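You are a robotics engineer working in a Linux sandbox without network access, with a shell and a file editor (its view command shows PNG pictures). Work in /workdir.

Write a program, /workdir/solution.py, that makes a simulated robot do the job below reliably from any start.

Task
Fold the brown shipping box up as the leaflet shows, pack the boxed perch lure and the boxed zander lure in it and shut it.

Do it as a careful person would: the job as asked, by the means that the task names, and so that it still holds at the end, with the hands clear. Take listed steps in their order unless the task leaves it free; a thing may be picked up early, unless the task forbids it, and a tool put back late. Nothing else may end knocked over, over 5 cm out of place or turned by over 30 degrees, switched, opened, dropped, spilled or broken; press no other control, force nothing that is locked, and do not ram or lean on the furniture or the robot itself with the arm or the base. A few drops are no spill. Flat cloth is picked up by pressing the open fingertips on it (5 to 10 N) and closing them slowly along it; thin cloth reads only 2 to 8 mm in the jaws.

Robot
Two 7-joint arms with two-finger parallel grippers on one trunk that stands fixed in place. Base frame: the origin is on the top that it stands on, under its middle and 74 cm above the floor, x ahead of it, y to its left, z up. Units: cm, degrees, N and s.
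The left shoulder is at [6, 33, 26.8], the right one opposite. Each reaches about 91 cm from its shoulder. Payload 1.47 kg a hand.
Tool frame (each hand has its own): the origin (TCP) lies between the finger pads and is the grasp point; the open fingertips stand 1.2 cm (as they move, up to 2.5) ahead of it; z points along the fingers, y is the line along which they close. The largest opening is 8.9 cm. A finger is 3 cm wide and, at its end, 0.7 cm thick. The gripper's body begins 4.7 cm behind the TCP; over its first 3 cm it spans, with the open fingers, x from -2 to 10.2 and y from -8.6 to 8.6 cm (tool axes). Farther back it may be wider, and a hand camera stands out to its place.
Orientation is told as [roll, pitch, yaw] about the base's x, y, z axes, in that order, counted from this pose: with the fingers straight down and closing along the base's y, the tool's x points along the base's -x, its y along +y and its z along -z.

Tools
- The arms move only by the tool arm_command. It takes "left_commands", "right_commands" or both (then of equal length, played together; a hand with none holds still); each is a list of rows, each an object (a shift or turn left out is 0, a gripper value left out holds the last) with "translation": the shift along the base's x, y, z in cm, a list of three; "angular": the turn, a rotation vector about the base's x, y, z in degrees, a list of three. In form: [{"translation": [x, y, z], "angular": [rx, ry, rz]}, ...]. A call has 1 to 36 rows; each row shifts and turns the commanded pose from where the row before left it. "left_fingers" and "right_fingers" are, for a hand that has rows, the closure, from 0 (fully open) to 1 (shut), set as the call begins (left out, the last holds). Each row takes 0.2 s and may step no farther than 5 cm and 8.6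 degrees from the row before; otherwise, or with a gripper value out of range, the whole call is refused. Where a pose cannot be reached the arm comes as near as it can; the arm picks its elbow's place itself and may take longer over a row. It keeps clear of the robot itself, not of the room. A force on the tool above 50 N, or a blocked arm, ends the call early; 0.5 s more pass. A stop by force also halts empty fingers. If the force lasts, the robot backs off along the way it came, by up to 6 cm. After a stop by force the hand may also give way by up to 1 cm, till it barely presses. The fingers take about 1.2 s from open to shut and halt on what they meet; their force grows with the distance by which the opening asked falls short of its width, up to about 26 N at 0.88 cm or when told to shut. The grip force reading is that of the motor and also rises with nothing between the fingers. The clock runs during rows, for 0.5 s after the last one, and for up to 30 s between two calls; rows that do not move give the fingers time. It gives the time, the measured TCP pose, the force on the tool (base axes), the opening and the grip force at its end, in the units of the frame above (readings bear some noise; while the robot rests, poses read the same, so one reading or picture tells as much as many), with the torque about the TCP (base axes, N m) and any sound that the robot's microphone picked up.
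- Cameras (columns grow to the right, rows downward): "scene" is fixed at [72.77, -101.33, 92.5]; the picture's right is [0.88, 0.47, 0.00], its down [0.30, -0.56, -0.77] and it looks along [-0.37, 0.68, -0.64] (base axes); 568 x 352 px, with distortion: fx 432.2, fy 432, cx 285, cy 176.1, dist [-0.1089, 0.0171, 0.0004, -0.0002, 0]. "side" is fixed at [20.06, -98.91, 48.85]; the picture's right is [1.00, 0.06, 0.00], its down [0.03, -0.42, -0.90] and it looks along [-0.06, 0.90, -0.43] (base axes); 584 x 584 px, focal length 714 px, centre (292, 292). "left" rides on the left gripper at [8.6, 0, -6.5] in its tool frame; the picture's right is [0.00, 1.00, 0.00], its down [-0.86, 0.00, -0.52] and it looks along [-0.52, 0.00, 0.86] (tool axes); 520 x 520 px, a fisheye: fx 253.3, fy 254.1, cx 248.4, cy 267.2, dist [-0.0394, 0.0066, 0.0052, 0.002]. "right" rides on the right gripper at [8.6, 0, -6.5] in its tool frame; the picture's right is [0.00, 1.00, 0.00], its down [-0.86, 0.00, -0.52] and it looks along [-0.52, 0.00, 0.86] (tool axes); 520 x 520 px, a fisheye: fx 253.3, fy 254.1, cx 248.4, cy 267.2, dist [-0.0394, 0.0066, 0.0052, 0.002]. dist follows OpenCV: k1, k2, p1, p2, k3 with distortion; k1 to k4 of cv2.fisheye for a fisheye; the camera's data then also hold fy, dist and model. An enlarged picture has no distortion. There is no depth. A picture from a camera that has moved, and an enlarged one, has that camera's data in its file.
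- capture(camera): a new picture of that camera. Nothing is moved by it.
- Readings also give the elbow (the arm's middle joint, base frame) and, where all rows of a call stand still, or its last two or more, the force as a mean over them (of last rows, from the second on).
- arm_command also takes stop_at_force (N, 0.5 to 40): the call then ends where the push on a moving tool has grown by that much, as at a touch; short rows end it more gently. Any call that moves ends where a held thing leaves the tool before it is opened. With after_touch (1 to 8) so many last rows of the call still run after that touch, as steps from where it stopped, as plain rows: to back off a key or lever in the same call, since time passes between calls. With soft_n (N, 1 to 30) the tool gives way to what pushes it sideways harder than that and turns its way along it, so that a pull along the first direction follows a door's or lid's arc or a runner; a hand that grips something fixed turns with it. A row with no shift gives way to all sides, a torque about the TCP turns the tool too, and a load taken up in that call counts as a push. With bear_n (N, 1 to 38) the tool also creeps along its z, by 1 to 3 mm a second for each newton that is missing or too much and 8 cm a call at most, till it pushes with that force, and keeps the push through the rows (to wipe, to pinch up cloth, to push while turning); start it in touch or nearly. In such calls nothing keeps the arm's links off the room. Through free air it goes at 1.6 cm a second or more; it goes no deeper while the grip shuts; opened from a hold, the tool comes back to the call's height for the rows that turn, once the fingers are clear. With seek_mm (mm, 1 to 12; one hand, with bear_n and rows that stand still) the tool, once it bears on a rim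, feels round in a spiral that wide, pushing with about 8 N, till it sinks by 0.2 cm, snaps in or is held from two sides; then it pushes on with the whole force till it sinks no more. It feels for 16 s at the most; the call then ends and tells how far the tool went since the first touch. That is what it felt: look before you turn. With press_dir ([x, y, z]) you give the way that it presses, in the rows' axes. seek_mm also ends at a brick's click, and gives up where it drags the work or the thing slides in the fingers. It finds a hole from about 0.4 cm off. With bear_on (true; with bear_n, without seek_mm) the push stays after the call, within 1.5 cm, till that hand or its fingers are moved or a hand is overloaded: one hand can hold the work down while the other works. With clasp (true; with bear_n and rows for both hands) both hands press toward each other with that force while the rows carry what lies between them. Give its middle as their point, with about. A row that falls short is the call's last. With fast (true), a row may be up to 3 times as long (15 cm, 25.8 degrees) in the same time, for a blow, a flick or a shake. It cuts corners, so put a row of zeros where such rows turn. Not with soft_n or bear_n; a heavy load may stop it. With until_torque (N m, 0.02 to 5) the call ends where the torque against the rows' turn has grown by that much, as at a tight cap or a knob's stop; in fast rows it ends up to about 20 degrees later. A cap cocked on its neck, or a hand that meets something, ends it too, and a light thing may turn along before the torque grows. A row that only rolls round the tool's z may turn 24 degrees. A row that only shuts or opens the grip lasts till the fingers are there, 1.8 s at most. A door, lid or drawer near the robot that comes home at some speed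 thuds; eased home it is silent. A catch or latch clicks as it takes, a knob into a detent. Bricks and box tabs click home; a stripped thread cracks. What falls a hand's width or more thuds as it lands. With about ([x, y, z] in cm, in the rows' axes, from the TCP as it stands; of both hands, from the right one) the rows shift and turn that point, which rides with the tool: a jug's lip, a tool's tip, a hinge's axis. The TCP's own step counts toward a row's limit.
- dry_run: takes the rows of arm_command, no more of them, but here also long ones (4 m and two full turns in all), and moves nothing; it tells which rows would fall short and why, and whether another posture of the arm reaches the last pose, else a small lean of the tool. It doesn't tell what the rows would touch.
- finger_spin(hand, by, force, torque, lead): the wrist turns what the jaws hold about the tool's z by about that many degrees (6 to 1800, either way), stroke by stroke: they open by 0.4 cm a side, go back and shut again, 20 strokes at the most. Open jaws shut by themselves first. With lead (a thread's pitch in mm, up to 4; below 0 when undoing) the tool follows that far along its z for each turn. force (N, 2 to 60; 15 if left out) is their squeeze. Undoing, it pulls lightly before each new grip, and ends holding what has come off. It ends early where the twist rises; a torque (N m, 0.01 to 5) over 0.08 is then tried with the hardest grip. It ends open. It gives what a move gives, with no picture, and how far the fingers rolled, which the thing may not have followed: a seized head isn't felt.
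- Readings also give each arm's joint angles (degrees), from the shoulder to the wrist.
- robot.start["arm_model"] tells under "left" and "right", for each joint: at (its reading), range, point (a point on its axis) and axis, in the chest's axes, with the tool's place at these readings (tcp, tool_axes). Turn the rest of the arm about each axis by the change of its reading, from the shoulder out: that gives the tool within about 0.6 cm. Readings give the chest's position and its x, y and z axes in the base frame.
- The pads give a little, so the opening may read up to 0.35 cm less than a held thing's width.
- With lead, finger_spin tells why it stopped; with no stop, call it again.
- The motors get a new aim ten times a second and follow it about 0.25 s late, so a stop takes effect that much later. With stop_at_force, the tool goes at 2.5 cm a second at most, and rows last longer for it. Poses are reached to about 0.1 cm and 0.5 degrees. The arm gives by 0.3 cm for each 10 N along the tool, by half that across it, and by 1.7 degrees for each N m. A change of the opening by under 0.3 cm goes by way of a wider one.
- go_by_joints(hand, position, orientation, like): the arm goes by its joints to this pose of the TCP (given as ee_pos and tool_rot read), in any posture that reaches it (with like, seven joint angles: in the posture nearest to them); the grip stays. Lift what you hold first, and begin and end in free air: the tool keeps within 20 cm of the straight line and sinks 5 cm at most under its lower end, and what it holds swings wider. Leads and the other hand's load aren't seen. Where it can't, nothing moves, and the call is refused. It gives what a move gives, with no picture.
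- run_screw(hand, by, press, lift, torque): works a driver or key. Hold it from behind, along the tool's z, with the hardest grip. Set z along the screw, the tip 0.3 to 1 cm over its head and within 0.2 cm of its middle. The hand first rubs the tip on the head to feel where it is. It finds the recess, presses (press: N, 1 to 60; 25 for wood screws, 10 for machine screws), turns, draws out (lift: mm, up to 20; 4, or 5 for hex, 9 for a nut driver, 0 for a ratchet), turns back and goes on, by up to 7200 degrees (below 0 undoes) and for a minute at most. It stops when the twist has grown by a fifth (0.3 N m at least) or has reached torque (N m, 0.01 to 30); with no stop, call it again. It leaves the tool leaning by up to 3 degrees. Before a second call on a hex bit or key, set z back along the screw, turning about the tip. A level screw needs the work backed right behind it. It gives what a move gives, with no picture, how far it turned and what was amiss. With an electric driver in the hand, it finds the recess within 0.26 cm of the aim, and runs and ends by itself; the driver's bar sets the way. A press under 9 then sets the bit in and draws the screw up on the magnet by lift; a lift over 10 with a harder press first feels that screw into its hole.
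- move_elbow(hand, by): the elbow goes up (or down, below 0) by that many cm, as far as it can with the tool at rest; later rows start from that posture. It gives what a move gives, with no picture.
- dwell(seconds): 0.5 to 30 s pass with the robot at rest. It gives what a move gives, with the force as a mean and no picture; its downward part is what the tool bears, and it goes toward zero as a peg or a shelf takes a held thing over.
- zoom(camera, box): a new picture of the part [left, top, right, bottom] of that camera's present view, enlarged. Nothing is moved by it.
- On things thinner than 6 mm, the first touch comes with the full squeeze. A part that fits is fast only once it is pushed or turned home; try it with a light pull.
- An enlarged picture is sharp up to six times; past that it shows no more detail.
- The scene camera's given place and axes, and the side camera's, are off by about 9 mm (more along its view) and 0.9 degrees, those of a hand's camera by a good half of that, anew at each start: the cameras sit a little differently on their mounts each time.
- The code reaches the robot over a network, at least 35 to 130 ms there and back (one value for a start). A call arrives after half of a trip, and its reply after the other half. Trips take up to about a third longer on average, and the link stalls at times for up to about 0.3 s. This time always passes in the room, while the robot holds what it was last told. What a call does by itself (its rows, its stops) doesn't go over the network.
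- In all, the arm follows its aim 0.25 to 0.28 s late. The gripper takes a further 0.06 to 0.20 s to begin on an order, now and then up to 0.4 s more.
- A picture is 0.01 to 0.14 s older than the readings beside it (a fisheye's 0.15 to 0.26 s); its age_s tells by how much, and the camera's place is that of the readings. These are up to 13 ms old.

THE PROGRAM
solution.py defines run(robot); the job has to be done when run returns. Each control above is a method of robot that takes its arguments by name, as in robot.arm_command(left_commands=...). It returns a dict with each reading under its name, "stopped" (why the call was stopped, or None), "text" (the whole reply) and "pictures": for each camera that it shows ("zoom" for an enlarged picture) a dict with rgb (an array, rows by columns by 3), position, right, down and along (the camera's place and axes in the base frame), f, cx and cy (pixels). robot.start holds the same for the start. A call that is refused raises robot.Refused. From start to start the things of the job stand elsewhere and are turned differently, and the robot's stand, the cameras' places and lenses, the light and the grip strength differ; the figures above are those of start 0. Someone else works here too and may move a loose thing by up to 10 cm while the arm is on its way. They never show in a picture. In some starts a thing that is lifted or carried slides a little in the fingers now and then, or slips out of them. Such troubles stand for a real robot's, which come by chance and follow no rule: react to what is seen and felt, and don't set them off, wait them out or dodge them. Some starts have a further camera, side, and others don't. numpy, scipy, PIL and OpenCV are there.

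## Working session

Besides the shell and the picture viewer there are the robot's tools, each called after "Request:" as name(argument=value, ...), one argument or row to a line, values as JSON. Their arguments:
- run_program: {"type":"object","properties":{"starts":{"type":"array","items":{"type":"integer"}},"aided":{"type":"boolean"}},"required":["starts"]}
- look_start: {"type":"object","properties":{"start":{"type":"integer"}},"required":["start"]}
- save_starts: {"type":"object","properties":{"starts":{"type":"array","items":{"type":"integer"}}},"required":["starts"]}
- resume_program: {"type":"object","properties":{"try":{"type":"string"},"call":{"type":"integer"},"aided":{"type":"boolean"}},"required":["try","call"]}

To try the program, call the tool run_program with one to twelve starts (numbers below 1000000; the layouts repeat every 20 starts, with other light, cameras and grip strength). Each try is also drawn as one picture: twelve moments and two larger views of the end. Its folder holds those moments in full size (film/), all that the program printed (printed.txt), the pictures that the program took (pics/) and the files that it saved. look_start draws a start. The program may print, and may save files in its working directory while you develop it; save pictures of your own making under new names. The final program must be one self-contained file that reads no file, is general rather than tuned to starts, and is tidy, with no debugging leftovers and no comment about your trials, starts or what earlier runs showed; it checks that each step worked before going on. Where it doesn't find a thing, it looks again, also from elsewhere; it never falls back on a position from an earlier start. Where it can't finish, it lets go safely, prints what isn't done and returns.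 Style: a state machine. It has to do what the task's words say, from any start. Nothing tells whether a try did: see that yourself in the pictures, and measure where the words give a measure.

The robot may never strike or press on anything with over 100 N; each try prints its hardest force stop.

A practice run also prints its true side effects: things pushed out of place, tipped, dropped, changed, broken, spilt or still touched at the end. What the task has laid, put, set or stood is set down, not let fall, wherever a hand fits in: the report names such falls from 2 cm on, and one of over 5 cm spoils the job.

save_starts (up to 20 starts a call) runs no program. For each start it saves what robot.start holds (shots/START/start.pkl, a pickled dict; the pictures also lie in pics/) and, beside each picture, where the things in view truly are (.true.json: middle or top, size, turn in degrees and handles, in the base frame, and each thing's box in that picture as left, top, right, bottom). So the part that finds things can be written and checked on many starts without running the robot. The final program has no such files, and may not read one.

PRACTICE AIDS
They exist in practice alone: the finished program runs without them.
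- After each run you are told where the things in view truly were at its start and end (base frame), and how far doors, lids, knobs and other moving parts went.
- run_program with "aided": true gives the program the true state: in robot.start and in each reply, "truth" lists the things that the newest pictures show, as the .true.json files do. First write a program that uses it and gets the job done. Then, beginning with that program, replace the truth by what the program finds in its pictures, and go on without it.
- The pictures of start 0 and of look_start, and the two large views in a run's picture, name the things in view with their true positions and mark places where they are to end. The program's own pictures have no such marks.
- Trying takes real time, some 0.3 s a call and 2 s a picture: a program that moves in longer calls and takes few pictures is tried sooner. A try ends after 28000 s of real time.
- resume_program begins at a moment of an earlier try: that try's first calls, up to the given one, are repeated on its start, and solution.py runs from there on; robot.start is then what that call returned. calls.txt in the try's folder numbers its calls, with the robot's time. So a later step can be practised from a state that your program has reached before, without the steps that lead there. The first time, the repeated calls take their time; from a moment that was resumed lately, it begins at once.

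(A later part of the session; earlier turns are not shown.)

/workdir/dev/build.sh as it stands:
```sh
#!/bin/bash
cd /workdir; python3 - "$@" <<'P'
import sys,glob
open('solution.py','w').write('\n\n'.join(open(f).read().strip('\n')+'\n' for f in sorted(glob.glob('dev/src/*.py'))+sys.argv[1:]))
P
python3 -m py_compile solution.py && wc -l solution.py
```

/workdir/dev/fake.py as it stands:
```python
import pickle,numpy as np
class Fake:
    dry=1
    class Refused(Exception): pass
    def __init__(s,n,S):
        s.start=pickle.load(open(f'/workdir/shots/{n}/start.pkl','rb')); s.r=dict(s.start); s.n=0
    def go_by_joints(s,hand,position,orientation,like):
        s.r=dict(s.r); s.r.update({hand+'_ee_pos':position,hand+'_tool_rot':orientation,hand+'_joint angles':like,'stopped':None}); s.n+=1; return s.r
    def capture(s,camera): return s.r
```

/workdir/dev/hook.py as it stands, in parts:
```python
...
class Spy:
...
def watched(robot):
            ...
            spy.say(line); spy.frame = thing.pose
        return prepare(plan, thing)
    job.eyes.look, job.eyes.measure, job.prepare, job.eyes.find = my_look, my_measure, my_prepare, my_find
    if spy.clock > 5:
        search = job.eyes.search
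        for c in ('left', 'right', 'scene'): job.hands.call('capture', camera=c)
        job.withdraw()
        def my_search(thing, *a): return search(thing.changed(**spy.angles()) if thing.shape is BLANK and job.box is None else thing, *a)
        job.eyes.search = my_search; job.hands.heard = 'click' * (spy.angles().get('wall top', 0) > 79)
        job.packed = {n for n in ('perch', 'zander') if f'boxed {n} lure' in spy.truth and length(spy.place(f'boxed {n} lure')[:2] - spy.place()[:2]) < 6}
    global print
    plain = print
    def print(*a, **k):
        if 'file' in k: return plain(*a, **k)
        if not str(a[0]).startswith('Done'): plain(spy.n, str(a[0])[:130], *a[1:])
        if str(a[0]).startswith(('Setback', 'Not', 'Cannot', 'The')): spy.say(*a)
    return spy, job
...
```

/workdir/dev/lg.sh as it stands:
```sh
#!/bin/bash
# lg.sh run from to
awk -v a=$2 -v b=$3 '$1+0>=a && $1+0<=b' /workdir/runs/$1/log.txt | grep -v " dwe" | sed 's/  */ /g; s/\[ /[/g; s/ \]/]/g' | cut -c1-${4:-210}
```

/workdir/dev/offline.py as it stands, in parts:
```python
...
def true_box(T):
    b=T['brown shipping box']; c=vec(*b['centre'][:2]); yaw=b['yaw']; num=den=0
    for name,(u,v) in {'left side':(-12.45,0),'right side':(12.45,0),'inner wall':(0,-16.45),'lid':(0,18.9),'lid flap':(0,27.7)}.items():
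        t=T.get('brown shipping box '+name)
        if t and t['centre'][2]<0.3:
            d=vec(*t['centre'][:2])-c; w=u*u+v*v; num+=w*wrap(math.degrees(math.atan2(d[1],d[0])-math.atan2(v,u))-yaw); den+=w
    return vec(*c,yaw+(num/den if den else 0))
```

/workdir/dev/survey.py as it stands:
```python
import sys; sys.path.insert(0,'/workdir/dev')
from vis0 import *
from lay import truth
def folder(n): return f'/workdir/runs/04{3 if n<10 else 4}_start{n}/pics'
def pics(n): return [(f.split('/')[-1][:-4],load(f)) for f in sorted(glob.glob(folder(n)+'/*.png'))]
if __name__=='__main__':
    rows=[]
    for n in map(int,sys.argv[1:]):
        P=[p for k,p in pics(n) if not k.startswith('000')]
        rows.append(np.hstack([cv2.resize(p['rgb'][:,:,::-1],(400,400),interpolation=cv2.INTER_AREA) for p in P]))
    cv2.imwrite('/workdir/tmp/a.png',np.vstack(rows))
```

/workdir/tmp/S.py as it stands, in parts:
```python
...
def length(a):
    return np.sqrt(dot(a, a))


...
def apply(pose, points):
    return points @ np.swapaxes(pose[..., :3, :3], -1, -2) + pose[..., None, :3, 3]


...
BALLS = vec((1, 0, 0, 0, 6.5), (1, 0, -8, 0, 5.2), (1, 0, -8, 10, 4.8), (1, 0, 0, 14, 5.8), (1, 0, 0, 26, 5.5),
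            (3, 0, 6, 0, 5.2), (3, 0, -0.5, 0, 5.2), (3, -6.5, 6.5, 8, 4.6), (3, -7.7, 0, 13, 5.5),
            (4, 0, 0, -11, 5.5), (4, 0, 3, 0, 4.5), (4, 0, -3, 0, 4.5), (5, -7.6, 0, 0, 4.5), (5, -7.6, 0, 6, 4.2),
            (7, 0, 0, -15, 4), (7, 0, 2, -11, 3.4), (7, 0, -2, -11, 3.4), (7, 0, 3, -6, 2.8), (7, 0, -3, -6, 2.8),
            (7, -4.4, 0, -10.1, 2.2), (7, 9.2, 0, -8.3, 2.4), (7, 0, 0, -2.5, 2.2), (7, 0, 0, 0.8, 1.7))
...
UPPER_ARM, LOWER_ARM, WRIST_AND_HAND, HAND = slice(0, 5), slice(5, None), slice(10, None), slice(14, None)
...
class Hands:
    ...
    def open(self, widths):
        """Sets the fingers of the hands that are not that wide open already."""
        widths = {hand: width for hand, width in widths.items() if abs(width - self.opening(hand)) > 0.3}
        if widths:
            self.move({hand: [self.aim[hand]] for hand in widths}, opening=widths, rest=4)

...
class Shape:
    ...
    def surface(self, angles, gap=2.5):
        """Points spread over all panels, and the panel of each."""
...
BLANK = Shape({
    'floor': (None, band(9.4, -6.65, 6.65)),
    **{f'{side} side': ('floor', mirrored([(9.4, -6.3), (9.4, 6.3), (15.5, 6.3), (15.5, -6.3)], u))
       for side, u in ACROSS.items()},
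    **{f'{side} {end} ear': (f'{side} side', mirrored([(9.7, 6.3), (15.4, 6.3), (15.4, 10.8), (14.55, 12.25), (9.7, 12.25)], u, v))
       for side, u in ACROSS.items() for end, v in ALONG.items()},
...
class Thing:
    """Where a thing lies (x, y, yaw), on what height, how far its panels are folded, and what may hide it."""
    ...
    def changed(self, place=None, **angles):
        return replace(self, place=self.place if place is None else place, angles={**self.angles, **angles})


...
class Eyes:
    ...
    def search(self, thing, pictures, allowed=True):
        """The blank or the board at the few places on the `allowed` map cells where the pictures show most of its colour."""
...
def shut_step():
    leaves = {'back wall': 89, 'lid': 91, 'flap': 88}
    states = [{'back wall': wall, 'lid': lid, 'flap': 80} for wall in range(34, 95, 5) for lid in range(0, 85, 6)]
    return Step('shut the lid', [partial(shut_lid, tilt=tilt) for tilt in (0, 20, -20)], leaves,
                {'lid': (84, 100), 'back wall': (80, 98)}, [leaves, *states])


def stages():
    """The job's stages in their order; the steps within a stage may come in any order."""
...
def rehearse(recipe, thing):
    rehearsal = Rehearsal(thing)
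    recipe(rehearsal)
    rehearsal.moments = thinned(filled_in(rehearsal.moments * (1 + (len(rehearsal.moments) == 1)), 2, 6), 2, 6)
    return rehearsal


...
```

```bash
cd /workdir/dev; cat w9.py; python3 w9.py 2>&1 | tail -40; ./lg.sh 058_start25 299 331
```

```text
import glob,re,sys
for f in sorted(glob.glob('/workdir/runs/'+(sys.argv[1] if len(sys.argv)>1 else '05[1-9]*')+'/log.txt')):
    L=[l for l in open(f).read().split('\n') if ' go_' not in l and ' dwe' not in l]
    for i,l in enumerate(L):
        if 'PLAY crease' in l or 'PLAY fold_front' in l:
            seg=[]
            for m in L[i+1:]:
                if 'PLAY' in m: break
                seg.append(m)
            k=[j for j,m in enumerate(seg) if 'stop_at_force=2' in m and not 'bear' in seg[min(j+1,len(seg)-1)]]
            if len(k)<1: continue
            out=''
            for m in seg[k[0]+1:k[0]+8]:
                g=re.search(r'\* tip\[(.*?)\] F\[(.*?)\]',m)
                if not g: break
                t=[float(x) for x in g[1].split()]; F=[float(x) for x in g[2].split()]; a=1 if abs(t[0])<4 and abs(t[1])>8 else 0
                out+=f' ({abs(t[a]):.1f},{t[2]:.1f}|{abs(F[a]):.0f},{F[2]:.0f})'+'STOP'*('limit' in m)
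                if t[2]>3 and out.count(',')>2 and float(re.findall(r',(-?[\d.]+)\|',out)[-2])>3: break
            print(f.split('/')[-2][:3],f.split('/')[-2][9:],' '.join(l.split()[6:10])[:22].ljust(22),out)
054 15 flap [0] left ..        (32.0,-0.9|6,0) (32.0,-0.9|8,-1) (32.0,-0.7|10,-0) (32.0,-0.7|12,-0) (29.6,2.6|4,2) (24.0,2.6|2,2) (29.6,11.8|0,0)
054 17 left side [1] right     (17.0,0.1|5,1) (17.0,0.2|11,1) (14.8,4.8|10,8) (7.2,2.6|7,16) (13.7,12.3|0,0) (2.5,0.6|2,6) (3.0,11.8|0,-0)
054 17 right side [1] left     (16.9,0.1|7,3) (16.9,0.1|15,9) (14.4,4.8|16,14) (6.8,2.3|11,17) (13.7,12.1|0,-0) (3.0,0.6|2,4) (2.5,11.6|1,-1)
054 17 front wall [1] left     (20.9,-0.0|12,3) (16.5,9.3|3,1) (15.1,10.4|3,1)
054 17 front wall [1] left     (20.8,-0.0|3,2) (20.5,0.0|2,3) (20.2,-0.0|2,3) (20.0,0.0|1,2) (19.7,0.0|1,4) (14.9,8.8|0,-1) (14.6,9.0|0,-0)
054 17 front wall [0] left     (20.6,0.1|1,0) (20.2,0.0|0,-0) (19.9,0.1|0,0) (19.6,0.1|0,0) (19.3,0.0|0,1) (14.3,9.0|0,0) (8.2,10.0|0,-0)
054 17 front wall [0] left     (20.5,0.0|0,-1) (20.2,-0.0|2,3) (19.9,-0.0|2,2) (19.7,-0.0|0,2) (19.3,0.0|1,2) (14.4,8.9|1,-0) (14.2,9.1|0,-0)
054 17 front wall [0] left     (20.6,0.0|2,3) (20.4,-0.0|2,3) (20.0,0.0|1,2) (19.7,-0.0|2,4) (19.4,0.0|0,-0) (14.7,8.9|0,0) (14.4,9.0|0,0)
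054 9 left side [0] right     (17.0,0.0|3,2) (17.0,0.0|9,0) (17.0,0.1|12,1) (14.8,4.8|13,12) (7.4,2.3|8,19) (13.9,12.0|0,0) (5.2,0.5|0,7)
054 9 right side [0] left     (16.8,0.0|8,7) (16.8,0.0|10,8) (16.8,0.0|11,8) (14.0,4.4|4,2) (7.0,2.3|13,16) (13.7,11.9|0,-1) (5.4,0.5|2,4)
054 9 front wall [3] left     (20.9,0.0|8,6) (16.6,9.2|3,1) (15.2,10.2|2,0)
054 9 front wall [2] left     (20.8,0.0|2,3) (20.6,0.0|2,2) (20.3,0.0|1,4) (20.0,0.0|2,4) (19.8,0.0|2,4) (15.1,8.9|1,-1) (14.7,9.1|1,0)
054 9 front wall [1] left     (20.7,0.0|0,0) (20.3,0.1|0,-0) (20.0,0.1|1,-0) (19.6,0.0|0,-0) (19.2,0.0|1,2) (14.3,8.9|0,0) (8.1,10.0|0,-0)
054 9 front wall [1] left     (20.6,-0.0|1,1) (20.3,0.0|0,1) (20.1,0.0|0,-1) (19.7,0.0|0,1) (19.4,0.0|0,0) (14.5,9.0|0,-1) (8.3,10.0|0,1)
054 9 front wall [1] right    (21.4,0.0|1,1) (21.1,-0.0|1,2) (20.8,0.0|1,1) (20.3,0.0|1,2) (20.1,0.0|0,2) (15.1,8.9|0,-1) (8.7,10.0|0,-0)
057 21 left side [2] right     (17.1,0.1|2,3) (17.0,0.1|12,4) (14.9,4.6|16,13) (13.3,5.5|0,0)STOP
057 22 left side [1] right     (17.1,0.1|4,1) (17.1,0.1|16,5) (14.8,4.8|15,14) (7.3,2.5|9,17) (10.0,13.3|0,-0) (2.4,0.7|0,5) (2.6,11.8|0,-2)
057 25 right side [0] left     (17.1,-0.0|2,0) (17.0,0.1|7,1) (17.0,0.1|9,-0) (16.9,0.1|11,0) (15.0,4.5|11,8) (7.4,2.5|5,15) (9.9,13.1|0,0)
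057 30 left side [2] right     (17.0,0.1|4,5) (17.0,0.1|14,6) (14.8,4.7|16,16) (13.3,5.6|0,-0)STOP
058 21 left side [1] right     (17.1,0.1|3,0) (17.0,0.1|14,0) (11.6,6.2|3,12) (17.8,7.6|0,0)
058 21 right side [0] left     (16.8,0.0|3,1) (16.7,0.0|9,4) (16.6,0.0|10,6) (16.6,0.0|11,5) (11.6,5.4|2,0) (17.5,7.4|0,0)
058 21 front wall [0] right    (21.4,-0.0|4,1) (21.4,0.0|8,1) (17.1,9.2|3,1) (15.8,10.1|5,3)
058 21 flap [0] left ..        (32.0,0.0|3,2) (32.0,0.0|8,4) (32.0,0.0|12,4) (27.2,5.3|4,14) (32.7,6.4|0,0)
058 21 right wing [0] right    (15.8,-0.8|2,-0) (15.8,-0.6|9,-1) (15.8,-0.5|10,-0) (15.8,-0.4|12,-1) (11.0,3.7|3,-1) (16.4,6.7|1,1)
058 21 left wing [0] right     (16.0,0.0|5,-0) (16.0,0.1|8,0) (16.0,0.3|12,-1) (11.6,5.1|3,8) (16.7,6.6|1,-0)
058 22 left side [1] right     (17.1,0.1|6,3) (17.1,0.1|13,3) (11.6,6.2|3,9) (17.6,7.5|0,-0)
058 22 right side [0] left     (16.9,0.0|1,-0) (16.8,0.0|8,7) (16.7,0.0|13,10) (11.6,5.5|2,0) (17.5,7.4|0,0)
058 22 front wall [3] left     (20.9,0.0|2,5) (20.8,0.0|7,2) (16.5,9.1|3,1) (15.4,10.1|3,2)
058 22 flap [0] right ..       (32.2,0.0|7,-0) (32.2,0.1|11,0) (27.5,5.4|4,9) (32.5,6.6|0,-0)
058 22 left wing [4] right     (15.9,-0.7|4,-0) (15.9,-0.5|7,-1) (15.9,-0.5|11,-1) (11.2,4.0|1,-1) (16.5,6.8|0,-1)
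058 22 right wing [0] left     (15.8,-0.9|4,0) (15.8,-0.8|7,-0) (15.8,-0.7|10,1) (15.8,-0.7|12,0) (11.1,3.5|1,-1) (16.6,6.5|0,0)
058 25 right side [0] left     (17.1,0.0|2,1) (17.0,0.1|6,0) (16.9,0.1|9,-0) (16.9,0.1|10,1) (16.9,0.1|11,-1) (12.1,6.0|6,14) (17.7,7.4|0,-0)
058 25 left side [2] right     (16.9,0.1|5,5) (16.9,0.1|8,8) (16.9,0.1|12,6) (11.5,6.1|5,19) (17.5,7.5|1,0)
058 25 front wall [1] right    (21.0,0.0|7,4) (16.7,9.3|0,0) (15.4,10.4|1,-0)
058 30 left side [2] right     (17.1,0.1|7,3) (17.1,0.1|10,4) (17.1,0.1|13,7) (11.7,6.2|2,9) (17.7,7.5|0,0)
058 30 right side [2] left     (17.0,0.2|6,0) (17.0,0.1|16,2) (11.6,6.2|4,9) (17.7,7.6|1,0)
058 30 front wall [0] left     (21.1,-0.9|4,0) (21.1,-0.9|7,0) (16.6,8.3|3,1) (15.3,9.3|1,1)
058 30 left wing [1] left      (15.8,-0.7|3,0) (15.8,-0.6|9,0) (15.8,-0.6|10,-0) (15.8,-0.6|11,0) (11.2,3.9|3,0) (16.4,6.7|0,-0)
058 30 right wing [1] right    (15.9,-0.7|2,-1) (15.9,-0.5|8,-0) (15.9,-0.5|9,-1) (15.9,-0.5|11,0) (11.1,3.7|2,0) (16.4,6.8|1,0)
058 30 flap [2] left .!        (31.7,-0.8|2,0) (31.7,-0.8|10,0) (31.7,-0.9|11,2) (27.2,3.7|2,-1) (32.4,6.5|1,-1)
299 599 look36 [32.9 9. -14.] lbe=86 lfe=88 ls=87 rbe=85 rfe=87 rs=86 
299 599 track box moved [0. 0.1 -0.1] error [0.1 0.1 0.2] -0.0 quality 0.97 286 
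299 599 PLAY fold_front fold the front wall [1] right .. at [33. 9.1 706.2] score 5.3 cpu 80
300 603 arm l* tip[-1.8 20.1 25.9] F[-0.2 0. 0.3] o0.0 r* tip[9.2 -0.1 14.] F[0.2 -0.1 0.2] o0.0 
301 606 go_ r* tip[1.1 -22.5 10.] F[-1. 0.3 -0.2] o0.0 q[-13 -40 55 156 39 56 114] dq1 
302 609 go_ l* tip[-1. 8.1 11.6] F[0.4 0.5 0.7] o0.0 q[-31 -32 46 154 50 63 147] dq1 
306 610 look37 [32.9 9. -14.] lbe=86 lfe=88 ls=87 rbe=85 rfe=87 rs=86 
306 610 track box moved [-0.1 0. 0.] error [0. 0.1 0.3] -0.0 quality 0.95 238 
307 612 arm l* tip[-0.9 8.1 11.5] F[0. 0.7 0.8] o0.0 r* tip[1. -22.6 10.] F[0.2 -0.7 -0.2] o0.0 
308 616 arm stop_at_force=6 l* tip[-1.1 4.2 1.1] F[0.7 0.2 0.1] o0.0 
309 618 arm stop_at_force=2 l* tip[-1.1 3.9 0.4] F[-0.7 -0.4 0.9] o0.0 (touch)
310 621 arm bear_n=34 l* tip[-1. 3.9 0.3] F[-13.9 2.6 35.] o0.0 
312 622 look38 [33. 8.9 -14.] lbe=86 lfe=88 ls=87 rbe=85 rfe=87 rs=86 
312 622 track box moved [0.1 -0.1 -0.1] error [0.1 0.1 0.1] -0.0 quality 0.89 56 
313 626 arm stop_at_force=6 l tip[-0.9 3.9 0.3] F[-9.6 1.2 33.4] o0.0 r* tip[1.1 -21.8 0.6] F[-0. 0.6 1.] o0.0 
314 628 arm stop_at_force=2 l tip[-0.8 3.9 0.3] F[-10.7 2.5 36.1] o0.0 r* tip[1.1 -21.9 0.] F[-0.1 -0.6 -0.3] o0.0 (touch)
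315 630 arm l tip[-0.8 3.9 0.3] F[-9.6 1.2 34.3] o0.0 r* tip[1. -21. 0.] F[0.3 -7. 3.8] o0.0 
316 638 arm l tip[-0.8 3.9 0.3] F[-8.8 1.2 32.2] o0.0 r* tip[0.9 -16.7 9.3] F[-0.6 -0.5 0.5] o0.0 
317 640 arm l tip[-0.8 3.9 0.3] F[-7.7 0.7 33.8] o0.0 r* tip[0.9 -15.4 10.4] F[0.2 0.7 -0.5] o0.0 
318 644 arm l tip[-0.8 3.9 0.3] F[-7.9 1. 33.] o0.0 r* tip[1. -8.2 10.1] F[0.6 0. -1.] o0.0 
319 652 arm l tip[-0.7 3.9 0.3] F[-7.2 1. 32.4] o0.0 r* tip[1. -0.8 4.3] F[0.4 0.4 0.1] o0.0 
320 654 arm l tip[-0.7 3.9 0.3] F[-7. 0.3 32.] o0.0 r* tip[1.1 -1.6 2.2] F[-0.9 -0.4 0.3] o0.0 
321 655 arm l tip[-0.7 3.9 0.3] F[-5.8 0.7 32.2] o0.0 r* tip[1. -1.9 0.9] F[1.5 0.5 0.7] o0.0 
322 662 arm l tip[-0.7 3.9 0.3] F[-5.4 0.9 32.2] o0.0 r* tip[0.9 -5.3 1.5] F[-0.1 0.4 0.2] o0.0 
323 663 arm l tip[-0.7 3.9 0.3] F[-5.5 0.4 31.9] o0.0 r* tip[0.8 -5.4 1.6] F[-0.4 0.5 -1.2] o0.0 
324 668 arm l tip[-0.7 3.9 0.3] F[-5.6 1.3 31.2] o0.0 r* tip[0.9 -2.9 1.6] F[-0.7 0.4 0.5] o0.0 
325 671 arm l tip[-0.7 3.9 0.3] F[-8.1 1.2 36.6] o0.0 r* tip[0.8 -6.5 9.7] F[0.8 -0.5 -0.8] o0.0 
326 672 arm bear_n=5 l* tip[-0.9 4. 0.4] F[1.4 -1.2 4.6] o0.0 
327 674 arm l* tip[-1.2 8.2 11.1] F[0.9 -0.3 -0.9] o0.0 DEV17 q[-31 -32 46 154 50 62 147] mutual6.2 
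328 677 arm r* tip[0.8 -6.2 10.2] F[0.3 0.1 0.1] o6.5 
329 681 arm stop_at_force=6 r* tip[0.8 -6.1 1.6] F[-1.6 0.3 0.1] o6.5 
330 683 arm r* tip[0.8 -6.1 1.2] F[-0.5 -0.3 -0.1] o0.0 
330 683 Setback: the jaws did not close on what they should.
```

```bash
cd /workdir/dev; ./lg.sh 058_start21 8 32; grep -h -A22 "PLAY drag" ../runs/05[678]*/log.txt | grep -E "PLAY drag|bear_n=8|Setback" | sed 's/  */ /g' | cut -c1-200 | head -60
```

```text
 8 12 look1 [24.9 -8.4 80.] 
 9 16 go_ l* tip[30.5 15.3 30.1] F[0.8 0.6 -0.8] o8.9 q[-8 -21 22 122 25 100 -143] dq3 
 10 19 go_ r* tip[30.5 -15.3 30.1] F[0.2 1.1 -0.2] o8.9 q[-8 -21 22 122 25 100 -143] dq3 
 13 20 look2 [24.9 -8.4 80.] 
 13 20 track perch moved [0.8 7.9 -0.1] error [0. 0.3 -0.3] -0.0 quality 0.87 183 
 13 20 track zander moved [-0.1 -0.8 -0.1] error [-0. 0.1 -0.3] -0.0 quality 0.90 191 
 13 20 PLAY drag_blank right .. at [24.8 -8.4 79.7] score 7.6 cpu 8
 14 30 arm r* tip[-5.6 -6.3 29.] F[-0.4 0. 0.] o0.0 
 15 33 go_ r* tip[1. 2.7 12.3] F[-0.2 -0.4 0.1] o0.0 q[-5 -50 60 152 46 67 -59] dq2 
 16 37 go_ l* tip[31.7 -4.5 37.2] F[-0.3 -1.3 -0.6] o8.9 q[-31 -40 32 119 20 96 24] dq2 
 20 38 look3 [24.9 -8.4 80.] 
 20 38 track box moved [0. -0.1 0.1] error [-0.1 -0. -0.3] 0.0 quality 0.97 294 
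 21 39 arm r* tip[0.8 2.5 12.3] F[0.6 -0.3 0.7] o0.0 
 22 44 arm stop_at_force=6 r* tip[0.8 2.7 1.2] F[-0.4 0.5 0.] o0.0 
 23 46 arm stop_at_force=2 r* tip[0.8 2.6 0.3] F[-0.3 -0.2 1.] o0.0 (touch)
 24 48 arm bear_n=8 r* tip[0.9 2.6 0.3] F[-2.7 2.7 7.7] o0.0 
 25 52 arm bear_n=8 r* tip[-2.4 -6.4 0.3] F[-0.3 -0.9 1.3] o0.0 stops so far: 1, the hardest at 50 N stopped in row 18 (right hand): the force on the tool passed its limit at 50 N (the readings are from after t
 25 52 Setback: stopped in row 18 (right hand): the force on the tool passed its limit at 50 N (the readings are from after the stop); the commanded pose is now the measured one.
 27 56 arm r* tip[-2.4 -6.2 14.6] F[0.4 -1. 0.2] o0.0 
 30 58 look4 [28.5 -9.7 79.] 
 30 58 track box moved [3.6 -1.3 -0.6] error [-0. -0. 0.1] -0.0 quality 0.97 319 
 30 58 PLAY drag_blank right .. at [28.5 -9.7 79.1] score 8.9 cpu 11
 31 61 go_ r* tip[0.7 2.4 12.2] F[-0.3 1.1 0.] o0.0 q[-14 -48 61 151 45 66 -66] dq3 
 32 62 go_ l* tip[32.4 -0.4 37.2] F[-0.8 -0.9 0.] o8.9 q[-30 -40 32 119 20 96 24] dq2 
 15 36 PLAY drag_blank left .. at [ 17.7 -16.6 179.9] score 7.3 cpu 15
 26 62 arm bear_n=8 l* tip[ 2. -10.3 0.3] F[ 2.1 -2.8 8.2] o0.0 
 27 67 arm bear_n=8 l* tip[-11.4 -8.5 0.3] F[ 3.1 -1.4 6.6] o0.0 
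 89 150 PLAY drag_blank left .. at [ 26.2 -18.2 172.6] score 6.5 cpu 37
101 179 arm bear_n=8 l* tip[0.7 1.6 0.3] F[ 2.2 -2.5 8.3] o0.0 
102 183 arm bear_n=8 l* tip[-3.7 -7.8 0.3] F[2.2 3.6 7.6] o0.0 
 15 38 PLAY drag_blank right .. at [ 21.5 -2.6 113.3] score 7.9 cpu 14
 26 62 arm bear_n=8 r* tip[2. 1. 0.3] F[-1.6 1.6 9.4] o0.0 
 27 68 arm bear_n=8 r* tip[-11.4 -6.4 0.3] F[1.2 2.4 7.3] o0.0 
 63 128 PLAY drag_blank right .. at [ 28.3 -6.3 111.4] score 6.4 cpu 27
 76 158 arm bear_n=8 r* tip[-0.5 2.5 0.3] F[0.7 0.2 1.1] o0.0 stops so far: 1, the hardest at 50 N stopped in row 3 (right hand): the force on the tool passed its limit at 50 N (the readings are from 
 76 158 Setback: stopped in row 3 (right hand): the force on the tool passed its limit at 50 N (the readings are from after the stop); the commanded pose is now the measured one.
 88 177 PLAY drag_blank right .. at [ 28.4 -6.4 111.2] score 7.0 cpu 34
100 206 arm bear_n=8 r* tip[-0.7 1.9 0.3] F[-0.6 1.2 6.7] o0.0 
101 212 arm bear_n=8 r* tip[ 3.9 -11.4 0.3] F[-1.6 2.6 6.6] o0.0 
105 215 PLAY drag_blank right .. at [ 34. -1.5 111.7] score 8.8 cpu 39
114 234 arm bear_n=8 r* tip[-0.5 1.3 0.3] F[-0.9 2.7 6.6] o0.0 
115 238 arm bear_n=8 r* tip[ 2.8 -7.7 0.3] F[-2.1 3.4 9. ] o0.0 
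 54 95 PLAY drag_blank left .. at [ 23.4 -15.1 159.9] score 6.1 cpu 18
 64 116 arm bear_n=8 l* tip[0.9 1.2 0.3] F[ 0.7 -2. 7.5] o0.0 
 65 121 arm bear_n=8 l* tip[-6.1 -6.4 0.3] F[2.1 2.6 7.2] o0.0 
 61 107 PLAY drag_blank left .. at [20.6 -6. 73.7] score 7.6 cpu 25
 72 133 arm bear_n=8 l* tip[1.1 3.2 0.3] F[3.3 1.3 9.1] o0.0 
 73 141 arm bear_n=8 l* tip[ -6.1 -16.9 0.3] F[0.9 2.3 7.5] o0.0 
 74 142 arm bear_n=8 l* tip[ -6.3 -17.5 0.3] F[-0. 1.6 7.3] o0.0 
 15 33 PLAY drag_blank right .. at [ 8.2 15.4 91.9] score 3.8 cpu 19
 26 65 arm bear_n=8 r* tip[ 2.1 -8.6 0.3] F[-2.5 0.2 8.3] o0.0 
 27 71 arm bear_n=8 r* tip[-11.5 -17.9 0.3] F[1.6 2. 6.3] o0.0 
 31 74 PLAY drag_blank right .. at [15.9 7.1 84.2] score 7.9 cpu 25
 41 95 arm bear_n=8 r* tip[2. 1.9 0.3] F[-3.8 -0.1 7. ] o0.0 
 42 102 arm bear_n=8 r* tip[-11.3 -11. 0.3] F[1.7 2.9 7.5] o0.0 
100 174 PLAY drag_blank left .. at [23.7 -1.3 81.5] score 8.2 cpu 40
111 198 arm bear_n=8 l* tip[0.3 0.2 0.3] F[2.9 1.4 8.1] o0.0 
112 200 arm bear_n=8 l* tip[-2.1 -0.6 0.3] F[2.6 1.2 8.9] o0.0 
155 261 PLAY drag_blank left .. at [23.9 -2.8 80.9] score 7.3 cpu 51
167 289 arm bear_n=8 l* tip[-0.6 -0.6 0.3] F[3.2 1.3 7.5] o0.0 
168 291 arm bear_n=8 l* tip[2.6 3.8 0.3] F[-1.4 -2.9 6.6] o0.0 
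 16 34 PLAY drag_blank left !. at [ 3.7 13.6 173.2] score 3.0 cpu 15
 31 69 arm bear_n=8 l* tip[-6.5 -0.7 0.3] F[ 0.3 -1.6 6.4] o0.0 
 32 76 arm bear_n=8 l* tip[-23.4 3.7 0.3] F[ 3.1 -1.2 6.7] o0.0 
 36 79 PLAY drag_blank left !. at [ 13. 11.1 166.4] score 5.8 cpu 20
 45 97 arm bear_n=8 l* tip[2.4 0.1 0.3] F[ 0.6 -2.1 7.6] o0.0 
 46 103 arm bear_n=8 l* tip[-13.5 -0.7 0.3] F[ 2.9 -0.2 7.5] o0.0 
 13 20 PLAY drag_blank right .. at [24.8 -8.4 79.7] score 7.6 cpu 7
 24 48 arm bear_n=8 r* tip[0.9 2.7 0.3] F[-2. 1.8 8.7] o0.0 
 25 55 arm bear_n=8 r* tip[ -5.4 -14.9 0.3] F[0.3 2.2 7. ] o0.0 
 10 16 PLAY drag_blank right .. at [ 8.1 15.4 91.9] score 4.3 cpu 6
 22 44 arm bear_n=8 r* tip[ 2.8 -8.6 0.3] F[-2.6 -0. 8.1] o0.0 
 23 51 arm bear_n=8 r* tip[-15.1 -17.9 0.3] F[3. 2.4 6.8] o0.0 
 27 54 PLAY drag_blank right .. at [15.8 4.8 82.2] score 6.7 cpu 9
 36 71 arm bear_n=8 r* tip[-0.4 1.7 0.3] F[-3. -0. 8.3] o0.0 
 37 75 arm bear_n=8 r* tip[ 2.7 -9.6 0.3] F[-2.3 3.4 9.2] o0.0 
 13 20 PLAY drag_blank right .. at [24.8 -8.4 79.7] score 7.6 cpu 8
 24 48 arm bear_n=8 r* tip[0.9 2.6 0.3] F[-2.7 2.7 7.7] o0.0 
 25 52 arm bear_n=8 r* tip[-2.4 -6.4 0.3] F[-0.3 -0.9 1.3] o0.0 stops so far: 1, the hardest at 50 N stopped in row 18 (right hand): the force on the tool passed its limit at 50 N (the readings are fr
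 25 52 Setback: stopped in row 18 (right hand): the force on the tool passed its limit at 50 N (the readings are from after the stop); the commanded pose is now the measured one.
 30 58 PLAY drag_blank right .. at [28.5 -9.7 79.1] score 8.9 cpu 11
 40 73 arm bear_n=8 r* tip[0.6 2.4 0.3] F[-2.1 1.4 7.4] o0.0 
 41 80 arm bear_n=8 r* tip[ -3.9 -13.8 0.3] F[-0.4 2.9 7.7] o0.0 
 10 16 PLAY drag_blank left !. at [ 8.2 15.4 91.9] score 3.7 cpu 7
```

```bash
cd /workdir/dev; for r in 058_start30 058_start21 058_start22 054_start15; do echo == $r; n=$(grep -m1 "PLAY raise_back" ../runs/$r/log.txt | awk '{print $1}'); ./lg.sh $r $n $((n+27)) 190 | grep -v -E "go_|track" ; done
```

```text
== 058_start30
517 1065 look58 [20.6 -11.9 -19.] flap=78 fw=90 iw=95 lbe=86 lfe=90 ls=90 lw=93 rbe=85 rfe=90 rs=90 rw=93 wt=84 
517 1065 measure flap 78/78 lead 52
517 1065 PLAY raise_back raise the back wall [2] left .. at [20.7 -11.9 341.5] score 3.4 cpu 92
521 1085 arm l* tip[9. 22. 11.9] F[0. -0.7 0.2] o2.6 
525 1086 look59 [20.6 -11.9 -19.] flap=78 fw=90 iw=95 lbe=86 lfe=90 ls=90 lw=93 rbe=85 rfe=90 rs=90 rw=93 wt=84 
526 1087 arm l* tip[8.8 22.1 11.9] F[0.2 1.2 0.4] o2.6 r* tip[-3.9 0.2 12.2] F[0.2 -0.3 0.4] o0.0 
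527 1092 arm stop_at_force=6 r* tip[-3.6 -1.8 1.1] F[-0.5 -0.2 0.2] o0.0 DEV9 q[1 -35 76 164 46 48 -40] mutual19.6 
528 1094 arm stop_at_force=2 r* tip[-3.5 -1.9 0.6] F[-0.5 -0.4 -0.2] o0.0 (touch)
529 1096 arm bear_n=22 r* tip[-3.5 -1.8 0.5] F[-1.8 -7.7 21.8] o0.0 
531 1097 look60 [20.7 -11.8 -19.] flap=78 fw=90 iw=95 lbe=86 lfe=90 ls=90 lw=93 rbe=85 rfe=90 rs=90 rw=93 wt=84 
532 1102 arm stop_at_force=6 l* tip[8.8 18.5 1.5] F[-0.3 -0.5 -0.1] o2.6 r tip[-3.5 -1.8 0.5] F[-1.4 -6.5 20.8] o0.0 
533 1105 arm l* tip[8.9 18.5 1.6] F[2.5 1.1 0.7] o0.3 r tip[-3.5 -1.7 0.5] F[0. -7.3 21.9] o0.0 
534 1110 arm l* tip[9.6 6.7 11.2] F[9.4 18.3 3.6] o0.3 r tip[-3.6 -2.3 0.5] F[-4.5 -22.2 22.7] o0.0 
536 1117 arm l* tip[8.8 12.4 9.9] F[-1.7 -2.8 -3.3] o0.3 r tip[-3.6 -1.3 0.5] F[-2.4 -2.4 22.6] o0.0 
537 1119 arm l* tip[8.7 12.5 9.8] F[0.8 -0.1 -0.5] o2.6 r tip[-3.6 -1.3 0.5] F[-3.8 -1. 23.1] o0.0 
538 1120 arm l* tip[8.8 8.6 21.2] F[-0.1 -0. 0.8] o2.6 r tip[-3.6 -1.3 0.5] F[-1.6 -1.8 22.4] o0.0 
539 1122 arm bear_n=5 r* tip[-3.6 -1.6 0.5] F[-1.5 0.6 6.] o0.0 
540 1123 arm r* tip[-4.1 0. 11.8] F[-0. 0.3 0.1] o0.0 
543 1124 look61 [19.9 -11.8 -21.] bw=21 flap=78 fw=90 iw=95 lbe=87 lfe=90 ls=90 lw=93 lid=8 rbe=85 rfe=90 rs=90 rw=88 wt=85 
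543 1124 measure bw 25/21 lead 78
543 1124 Not done yet: raise the back wall.
543 1124 PLAY raise_back raise the back wall [2] left .. at [19.9 -11.9 338.9] score 5.0 cpu 101
== 058_start21
395 819 look45 [38.9 -9.4 159.] flap=78 fw=90 iw=97 lbe=86 lfe=90 ls=90 lw=94 rbe=86 rfe=90 rs=90 rw=93 wt=82 
395 819 measure lw 96/94 lead 68
395 819 PLAY raise_back raise the back wall [3] right .. at [39. -9.3 158.9] score 7.1 cpu 61
396 823 arm l* tip[0.8 1.8 20.] F[0.5 -0. 0.5] o0.0 r* tip[-4.3 19.5 26.] F[-0.2 -0.3 0.4] o2.5 
402 833 look46 [38.9 -9.4 159.] flap=78 fw=90 iw=97 lbe=86 lfe=90 ls=90 lw=94 rbe=86 rfe=90 rs=90 rw=93 wt=82 
403 834 arm l* tip[4.3 -3.2 12.2] F[0. 0.2 -0.1] o0.0 r* tip[-9. 22. 11.9] F[0.4 0.1 -0.1] o2.5 
404 839 arm stop_at_force=6 l* tip[3.2 -2. 1.2] F[0. 0.2 0.2] o0.0 
405 841 arm stop_at_force=2 l* tip[3. -2. 0.5] F[-0.8 -0.1 1.1] o0.0 (touch)
406 843 arm bear_n=22 l* tip[2.9 -1.9 0.4] F[8.3 -5.4 21.9] o0.0 
408 844 look47 [39. -9.5 159.] flap=78 fw=90 iw=97 lbe=86 lfe=90 ls=90 lw=94 rbe=86 rfe=90 rs=90 rw=93 wt=82 
409 850 arm stop_at_force=6 l tip[2.9 -1.9 0.4] F[7.6 -3.6 21.] o0.0 r* tip[-9. 18.4 1.6] F[-0.2 0.3 0.3] o2.5 
410 852 arm l tip[2.8 -1.9 0.4] F[5.7 -2.7 21.8] o0.0 r* tip[-9.1 18.4 1.6] F[-2.8 0.4 -0.2] o0.3 
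411 857 arm l tip[2.8 -1.9 0.4] F[6.8 -2.6 21.2] o0.0 r* tip[-9. 5.6 11.6] F[-2.3 3.7 6.] o0.3 
413 864 arm l tip[2.8 -1.8 0.4] F[6.4 -1.8 22.2] o0.0 r* tip[-8.9 12.4 10.] F[0.6 -1.6 -0.3] o0.3 
414 866 arm l tip[2.8 -1.8 0.4] F[5.1 -2.3 22.1] o0.0 r* tip[-8.9 12.5 10.] F[-0.4 -0.9 -0.3] o2.6 
415 867 arm l tip[2.8 -1.8 0.4] F[4.8 -2. 21.4] o0.0 r* tip[-9. 8.7 21.3] F[0.4 0.1 -1.1] o2.6 
416 869 arm bear_n=5 l* tip[2.8 -1.9 0.4] F[-1.2 0.5 5.7] o0.0 
417 870 arm l* tip[4.5 -3.1 11.9] F[0.4 -0.4 -0.4] o0.0 
420 871 look48 [38.9 -9.5 159.] bw=40 flap=78 fw=90 iw=97 lbe=87 lfe=90 ls=90 lw=90 rbe=86 rfe=90 rs=90 rw=93 wt=82 
420 871 measure bw 39/40 lead 60
== 058_start22
368 808 look42 [35.8 -8.9 3.] flap=80 fw=90 iw=96 lbe=87 lfe=90 ls=90 lw=92 rbe=87 rfe=90 rs=90 rw=93 wt=83 
368 808 PLAY raise_back raise the back wall [0] left .. at [35.8 -8.7 363.5] score 5.8 cpu 69
369 811 arm l* tip[1.1 30.6 36.] F[-0. -0.3 0.] o2.7 r* tip[-0.1 -6.7 14.1] F[-0.1 0. 0.4] o0.0 
375 818 look43 [35.8 -8.9 3.] flap=80 fw=90 iw=96 lbe=87 lfe=90 ls=90 lw=92 rbe=87 rfe=90 rs=90 rw=93 wt=83 
376 819 arm l* tip[8.9 22. 11.9] F[-0.1 0.6 0.] o2.7 r* tip[-4.2 -3.3 12.2] F[-0.5 0.1 -0.3] o0.0 
377 824 arm stop_at_force=6 r* tip[-3.1 -2.2 1.3] F[-0.1 -0.7 0.1] o0.0 
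378 826 arm stop_at_force=2 r* tip[-3. -2.1 0.5] F[-0.5 0.2 1.6] o0.0 (touch)
379 828 arm bear_n=22 r* tip[-3. -2.1 0.4] F[-7.7 -0.6 21.7] o0.0 
381 830 look44 [35.9 -8.8 3.] flap=80 fw=90 iw=96 lbe=87 lfe=90 ls=90 lw=92 rbe=87 rfe=90 rs=90 rw=93 wt=83 
382 835 arm stop_at_force=6 l* tip[9. 18.2 1.5] F[0.5 -0.2 -0.9] o2.7 r tip[-3. -2.1 0.4] F[-7.6 -0.4 21.2] o0.0 
383 837 arm l* tip[9.1 18.2 1.6] F[2.5 0.6 0.4] o0.3 r tip[-2.9 -2.1 0.4] F[-7. -0.2 21.9] o0.0 
384 842 arm l* tip[9.1 5.5 11.7] F[5.3 4.4 11.3] o0.3 r tip[-2.9 -2.2 0.4] F[-5.6 -1.4 20.9] o0.0 
386 849 arm l* tip[9. 12.2 10.1] F[4.7 -0.1 2.5] o0.3 r tip[-2.9 -2.2 0.4] F[-5.9 -1.9 19.7] o0.0 
387 852 arm l* tip[9. 12.2 10.1] F[-0.9 -0.3 -0.2] o2.6 r tip[-2.9 -2.1 0.4] F[-5.4 -1.5 19.9] o0.0 
388 853 arm l* tip[8.9 8.3 21.4] F[-0.4 0.1 -1.2] o2.6 r tip[-2.9 -2.1 0.4] F[-6.4 -2.4 20.9] o0.0 
389 855 arm bear_n=5 r* tip[-2.9 -2.1 0.4] F[0.2 -0.9 5.7] o0.0 
390 856 arm r* tip[-4.5 -3.2 12.2] F[0.1 -0. 1.1] o0.0 DEV9 q[-21 -50 58 156 53 60 85] mutual11.8 
393 857 look45 [35.9 -8.9 4.] bw=41 flap=80 fw=90 iw=96 lbe=87 lfe=90 ls=90 lw=92 rbe=87 rfe=90 rs=90 rw=91 wt=83 
393 857 measure bw 40/41 lead 25
== 054_start15
354 875 look41 [39.5 -2.5 15.] flap=80 fw=90 iw=97 lbe=85 lfe=90 ls=89 lw=91 rbe=87 rfe=90 rs=89 rw=92 wt=83
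354 875 PLAY raise_back raise the back wall [0] left .. at [39.4 -2.4 374.7] score 6.5 cpu 288
355 879 arm l* tip[-0.6 -6.3 14.] F[-0.6 -0.2 -0.8] o2.6 r* tip[-10.1 -24.8 26.] F[0.3 -0.6 0.2] o0.0 
361 886 look42 [39.5 -2.5 15.] flap=80 fw=90 iw=97 lbe=85 lfe=90 ls=89 lw=91 rbe=87 rfe=90 rs=89 rw=92 wt=83
362 887 arm l* tip[9.1 22. 12.] F[-0.7 -0.4 0.8] o2.6 r* tip[-4.3 -3.2 12.2] F[-0. 0.7 0.5] o0.0 
363 892 arm stop_at_force=6 r* tip[-3.2 -2. 1.3] F[0.7 0.2 0.7] o0.0 
364 895 arm bear_n=22 r* tip[-3. -2. 0.4] F[-7.8 -0. 21.7] o0.0 
366 896 look43 [39.6 -2.5 15.] flap=80 fw=90 iw=97 lbe=85 lfe=90 ls=89 lw=91 rbe=87 rfe=90 rs=89 rw=92 wt=83
367 901 arm stop_at_force=6 l* tip[9.1 18.4 1.5] F[0.3 -0.3 0.2] o2.6 r tip[-3. -2. 0.4] F[-6.3 -0.1 21.2] o0.0 
368 903 arm l* tip[9.1 18.4 1.5] F[0.2 0. 0.6] o0.3 r tip[-3. -2. 0.4] F[-6.2 -0. 21.9] o0.0 
369 908 arm l* tip[9.4 5.8 11.9] F[0.4 6. 10.9] o0.3 r tip[-2.9 -2.1 0.4] F[-4.6 -1.9 22.5] o0.0 
371 915 arm l* tip[9.3 12.4 10.1] F[2.8 1.2 1.1] o0.3 r tip[-2.8 -2. 0.4] F[-4.1 -1.7 22.7] o0.0 
372 917 arm l* tip[9. 12.5 9.9] F[0.5 -0.1 -0.3] o2.6 r tip[-2.8 -2. 0.4] F[-4.3 -1.5 21.4] o0.0 
373 919 arm l* tip[8.9 8.6 21.1] F[0.6 0.8 0.3] o2.6 r tip[-2.8 -2. 0.4] F[-4. -1.8 22.] o0.0 
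374 920 arm bear_n=5 r* tip[-2.9 -2. 0.5] F[1.5 -0.7 5.5] o0.0 
375 922 arm r* tip[-4.6 -3. 12.] F[-0.1 0. -0.3] o0.0 
378 923 look44 [39.7 -2.5 14.] bw=41 flap=80 fw=90 iw=97 lbe=85 lfe=90 ls=89 lw=91 lid=-4 rbe=88 rfe=90 rs=89 rw=91 wt=83
378 923 measure bw 37/41
381 935 arm l* tip[0.2 52.5 20.2] F[-1.2 0.3 0.5] o8.8 r* tip[-10.1 -24.9 27.2] F[0.5 -0.3 0.] o8.9 
```

```bash
cd /workdir/dev; ./build.sh dev/hook.py; cat > g1.py <<'E'
from offline import *
import glob,re,collections
np.set_printoptions(precision=1,suppress=True,linewidth=160)
used=collections.Counter()
for f in glob.glob('/workdir/runs/05[3-9]*/log.txt')+glob.glob('/workdir/runs/0[6-9]*/log.txt'):
    for l in open(f):
        m=re.search(r'PLAY \w+ (.*) \[(\d+)\] ',l)
        if m: used[m[1],int(m[2])]+=1
B=np.vstack([BALLS[HAND][:,1:],[(4.5,0,-8.5,2)]]); names=['wrist','b1','b2','k1','k2','rear','cam','link','tip','brk']
box=Thing('box',BLANK,np.zeros(3))
def gaps(poses,angles):
    pts=BLANK.surface(angles,0.7)[0]; c=apply(poses,B[:,:3]); d=cKDTree(pts).query(c)[0]-B[:,3]-.15; return d.min(0)
for stage in stages():
    for step in stage:
        if step.lure: continue
        a0=dict(box.angles); a1={**a0,**step.leaves}
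        peak={**a1,**{p:{'back wall':88}.get(p,150) for p in step.limits if p in('back wall','flap') or 'side' in p or 'wing' in p or 'ear' in p}} if step.name!='shut the lid' else a1
        if 'front' in step.name and 'ear' not in step.name: mid=[{**a0,'front wall':w} for w in (30,60,90)]+[{**a0,'front wall':90,'wall top':c/2,'inner wall':c/2} for c in range(20,181,20)]
        else: mid=[{k:a0.get(k,0)*(1-t)+peak[k]*t for k in peak} for t in np.linspace(0,1,10)]
        for i,r in enumerate(step.recipes):
            if 'left' in step.name and 0: continue
            R=rehearse(r,box); M=R.moments
            if step.name=='shut the lid': continue
            low=M[:,1,2,3]<M[:,1,2,3].min()+.3
            h=np.min([gaps(M[low,1][:1],m) for m in mid],0); h[-3:-1]=9
            hb=gaps(M[:,1],a0); hb[-3:-1]=9; h=np.minimum(h,hb)
            cw,ch=apply(M[:,0],B[:,:3]),apply(M[:,1],B[:,:3]); mut=length(cw[:,:,None]-ch[:,None])-B[:,3,None]-B[:,3]; k=np.unravel_index(mut.argmin(),mut.shape)
            print(f'{step.name:30s}[{i}] used {used[step.name,i]:2d} holder-box {h.min():5.1f} {names[h.argmin()]:5s} hands {mut.min():5.1f} {names[k[1]]}/{names[k[2]]}')
    box=box.changed(**{p:a for s in stage for p,a in s.leaves.items()})
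E
python3 g1.py | awk '{print}' | grep -v -E "left (wing|side|front ear|back ear)" ; grep -h "PLAY" ../runs/05[3-9]*/log.txt | grep -E "left (wing|side|front ear|back ear)|shut" | sed -E 's/.*PLAY \w+ //; s/\] .*/]/' | sort | uniq -c | tr '\n' ';' | sed 's/  */ /g'
```

```text
2130 solution.py
raise the right side          [0] used  8 holder-box   5.5 k1    hands   3.2 rear/rear
raise the right side          [1] used  3 holder-box   3.5 k2    hands   2.8 rear/b2
raise the right side          [2] used  1 holder-box   4.8 k2    hands   1.3 rear/b2
raise the right side          [3] used  0 holder-box   4.8 k2    hands   2.1 rear/b2
raise the right side          [4] used  1 holder-box   3.5 k1    hands   2.8 rear/b1
raise the right side          [5] used  0 holder-box   4.8 k1    hands   1.3 rear/b1
raise the right side          [6] used  0 holder-box   4.8 k1    hands   2.1 rear/b1
fold the right front ear in   [0] used  7 holder-box   1.2 k1    hands   4.3 k2/rear
fold the right front ear in   [1] used  1 holder-box   1.5 k2    hands   2.2 k2/rear
fold the right front ear in   [2] used  2 holder-box   2.8 k1    hands   1.1 cam/cam
fold the right front ear in   [3] used  0 holder-box   3.5 k1    hands   4.8 cam/rear
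fold the right back ear in    [0] used  4 holder-box   1.2 k1    hands   4.3 k1/rear
fold the right back ear in    [1] used  1 holder-box   1.5 k1    hands   2.2 k1/rear
fold the right back ear in    [2] used  3 holder-box   2.8 k2    hands   1.1 cam/cam
fold the right back ear in    [3] used  2 holder-box   3.5 k2    hands   4.8 cam/rear
fold the front wall           [0] used 14 holder-box  -0.3 k2    hands  -0.4 rear/b1
fold the front wall           [1] used  9 holder-box   1.7 k1    hands   0.1 rear/b2
fold the front wall           [2] used  1 holder-box  -0.3 k2    hands  -0.4 rear/b1
fold the front wall           [3] used  2 holder-box   1.7 k1    hands   0.1 rear/b2
fold the front wall           [4] used  0 holder-box  -0.3 k1    hands  -0.4 rear/b2
fold the front wall           [5] used  0 holder-box   1.7 k2    hands   0.1 rear/b1
fold the front wall           [6] used  0 holder-box  -0.3 k1    hands  -0.4 rear/b2
fold the front wall           [7] used  0 holder-box   1.7 k2    hands   0.1 rear/b1
crease the right wing         [0] used  3 holder-box   5.5 k2    hands   3.1 rear/rear
crease the right wing         [1] used  1 holder-box   4.0 k2    hands   2.1 rear/b2
crease the right wing         [2] used  0 holder-box   0.6 cam   hands   1.2 rear/b2
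crease the right wing         [3] used  0 holder-box   5.3 k2    hands   1.6 rear/b2
crease the right wing         [4] used  0 holder-box   4.0 k1    hands   2.9 rear/cam
crease the right wing         [5] used  0 holder-box   5.3 k1    hands   1.2 rear/b1
crease the right wing         [6] used  0 holder-box   5.3 k1    hands   2.4 rear/b1
crease the flap               [0] used  3 holder-box   3.0 k1    hands   2.8 rear/b2
crease the flap               [1] used  0 holder-box   2.4 cam   hands   2.4 rear/rear
crease the flap               [2] used  1 holder-box   3.0 k2    hands   2.8 rear/b1
crease the flap               [3] used  0 holder-box   2.4 cam   hands   2.4 rear/rear
raise the back wall           [0] used  3 holder-box   0.7 k1    hands   3.7 k1/b2
raise the back wall           [1] used  0 holder-box  -1.0 cam   hands   2.8 k1/b1
raise the back wall           [2] used  2 holder-box  -2.1 cam   hands   2.7 k1/b1
raise the back wall           [3] used  1 holder-box   0.7 k2    hands   3.7 k2/b1
raise the back wall           [4] used  0 holder-box  -1.0 cam   hands   2.8 k2/b2
raise the back wall           [5] used  0 holder-box  -2.1 cam   hands   2.7 k2/b2
 1 crease the left wing [0]; 1 crease the left wing [1]; 2 crease the left wing [4]; 5 fold the left back ear in [0]; 1 fold the left back ear in [1]; 2 fold the left back ear in [2]; 3 fold the left back ear in [3]; 8 fold the left front ear in [0]; 1 fold the left front ear in [1]; 1 fold the left front ear in [3]; 4 raise the left side [0]; 4 raise the left side [1]; 5 raise the left side [2]; 1 raise the left side [4]; 2 raise the left side [5]; 1 shut the lid [0]; 2 shut the lid [1]; 1 shut the lid [2];
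```

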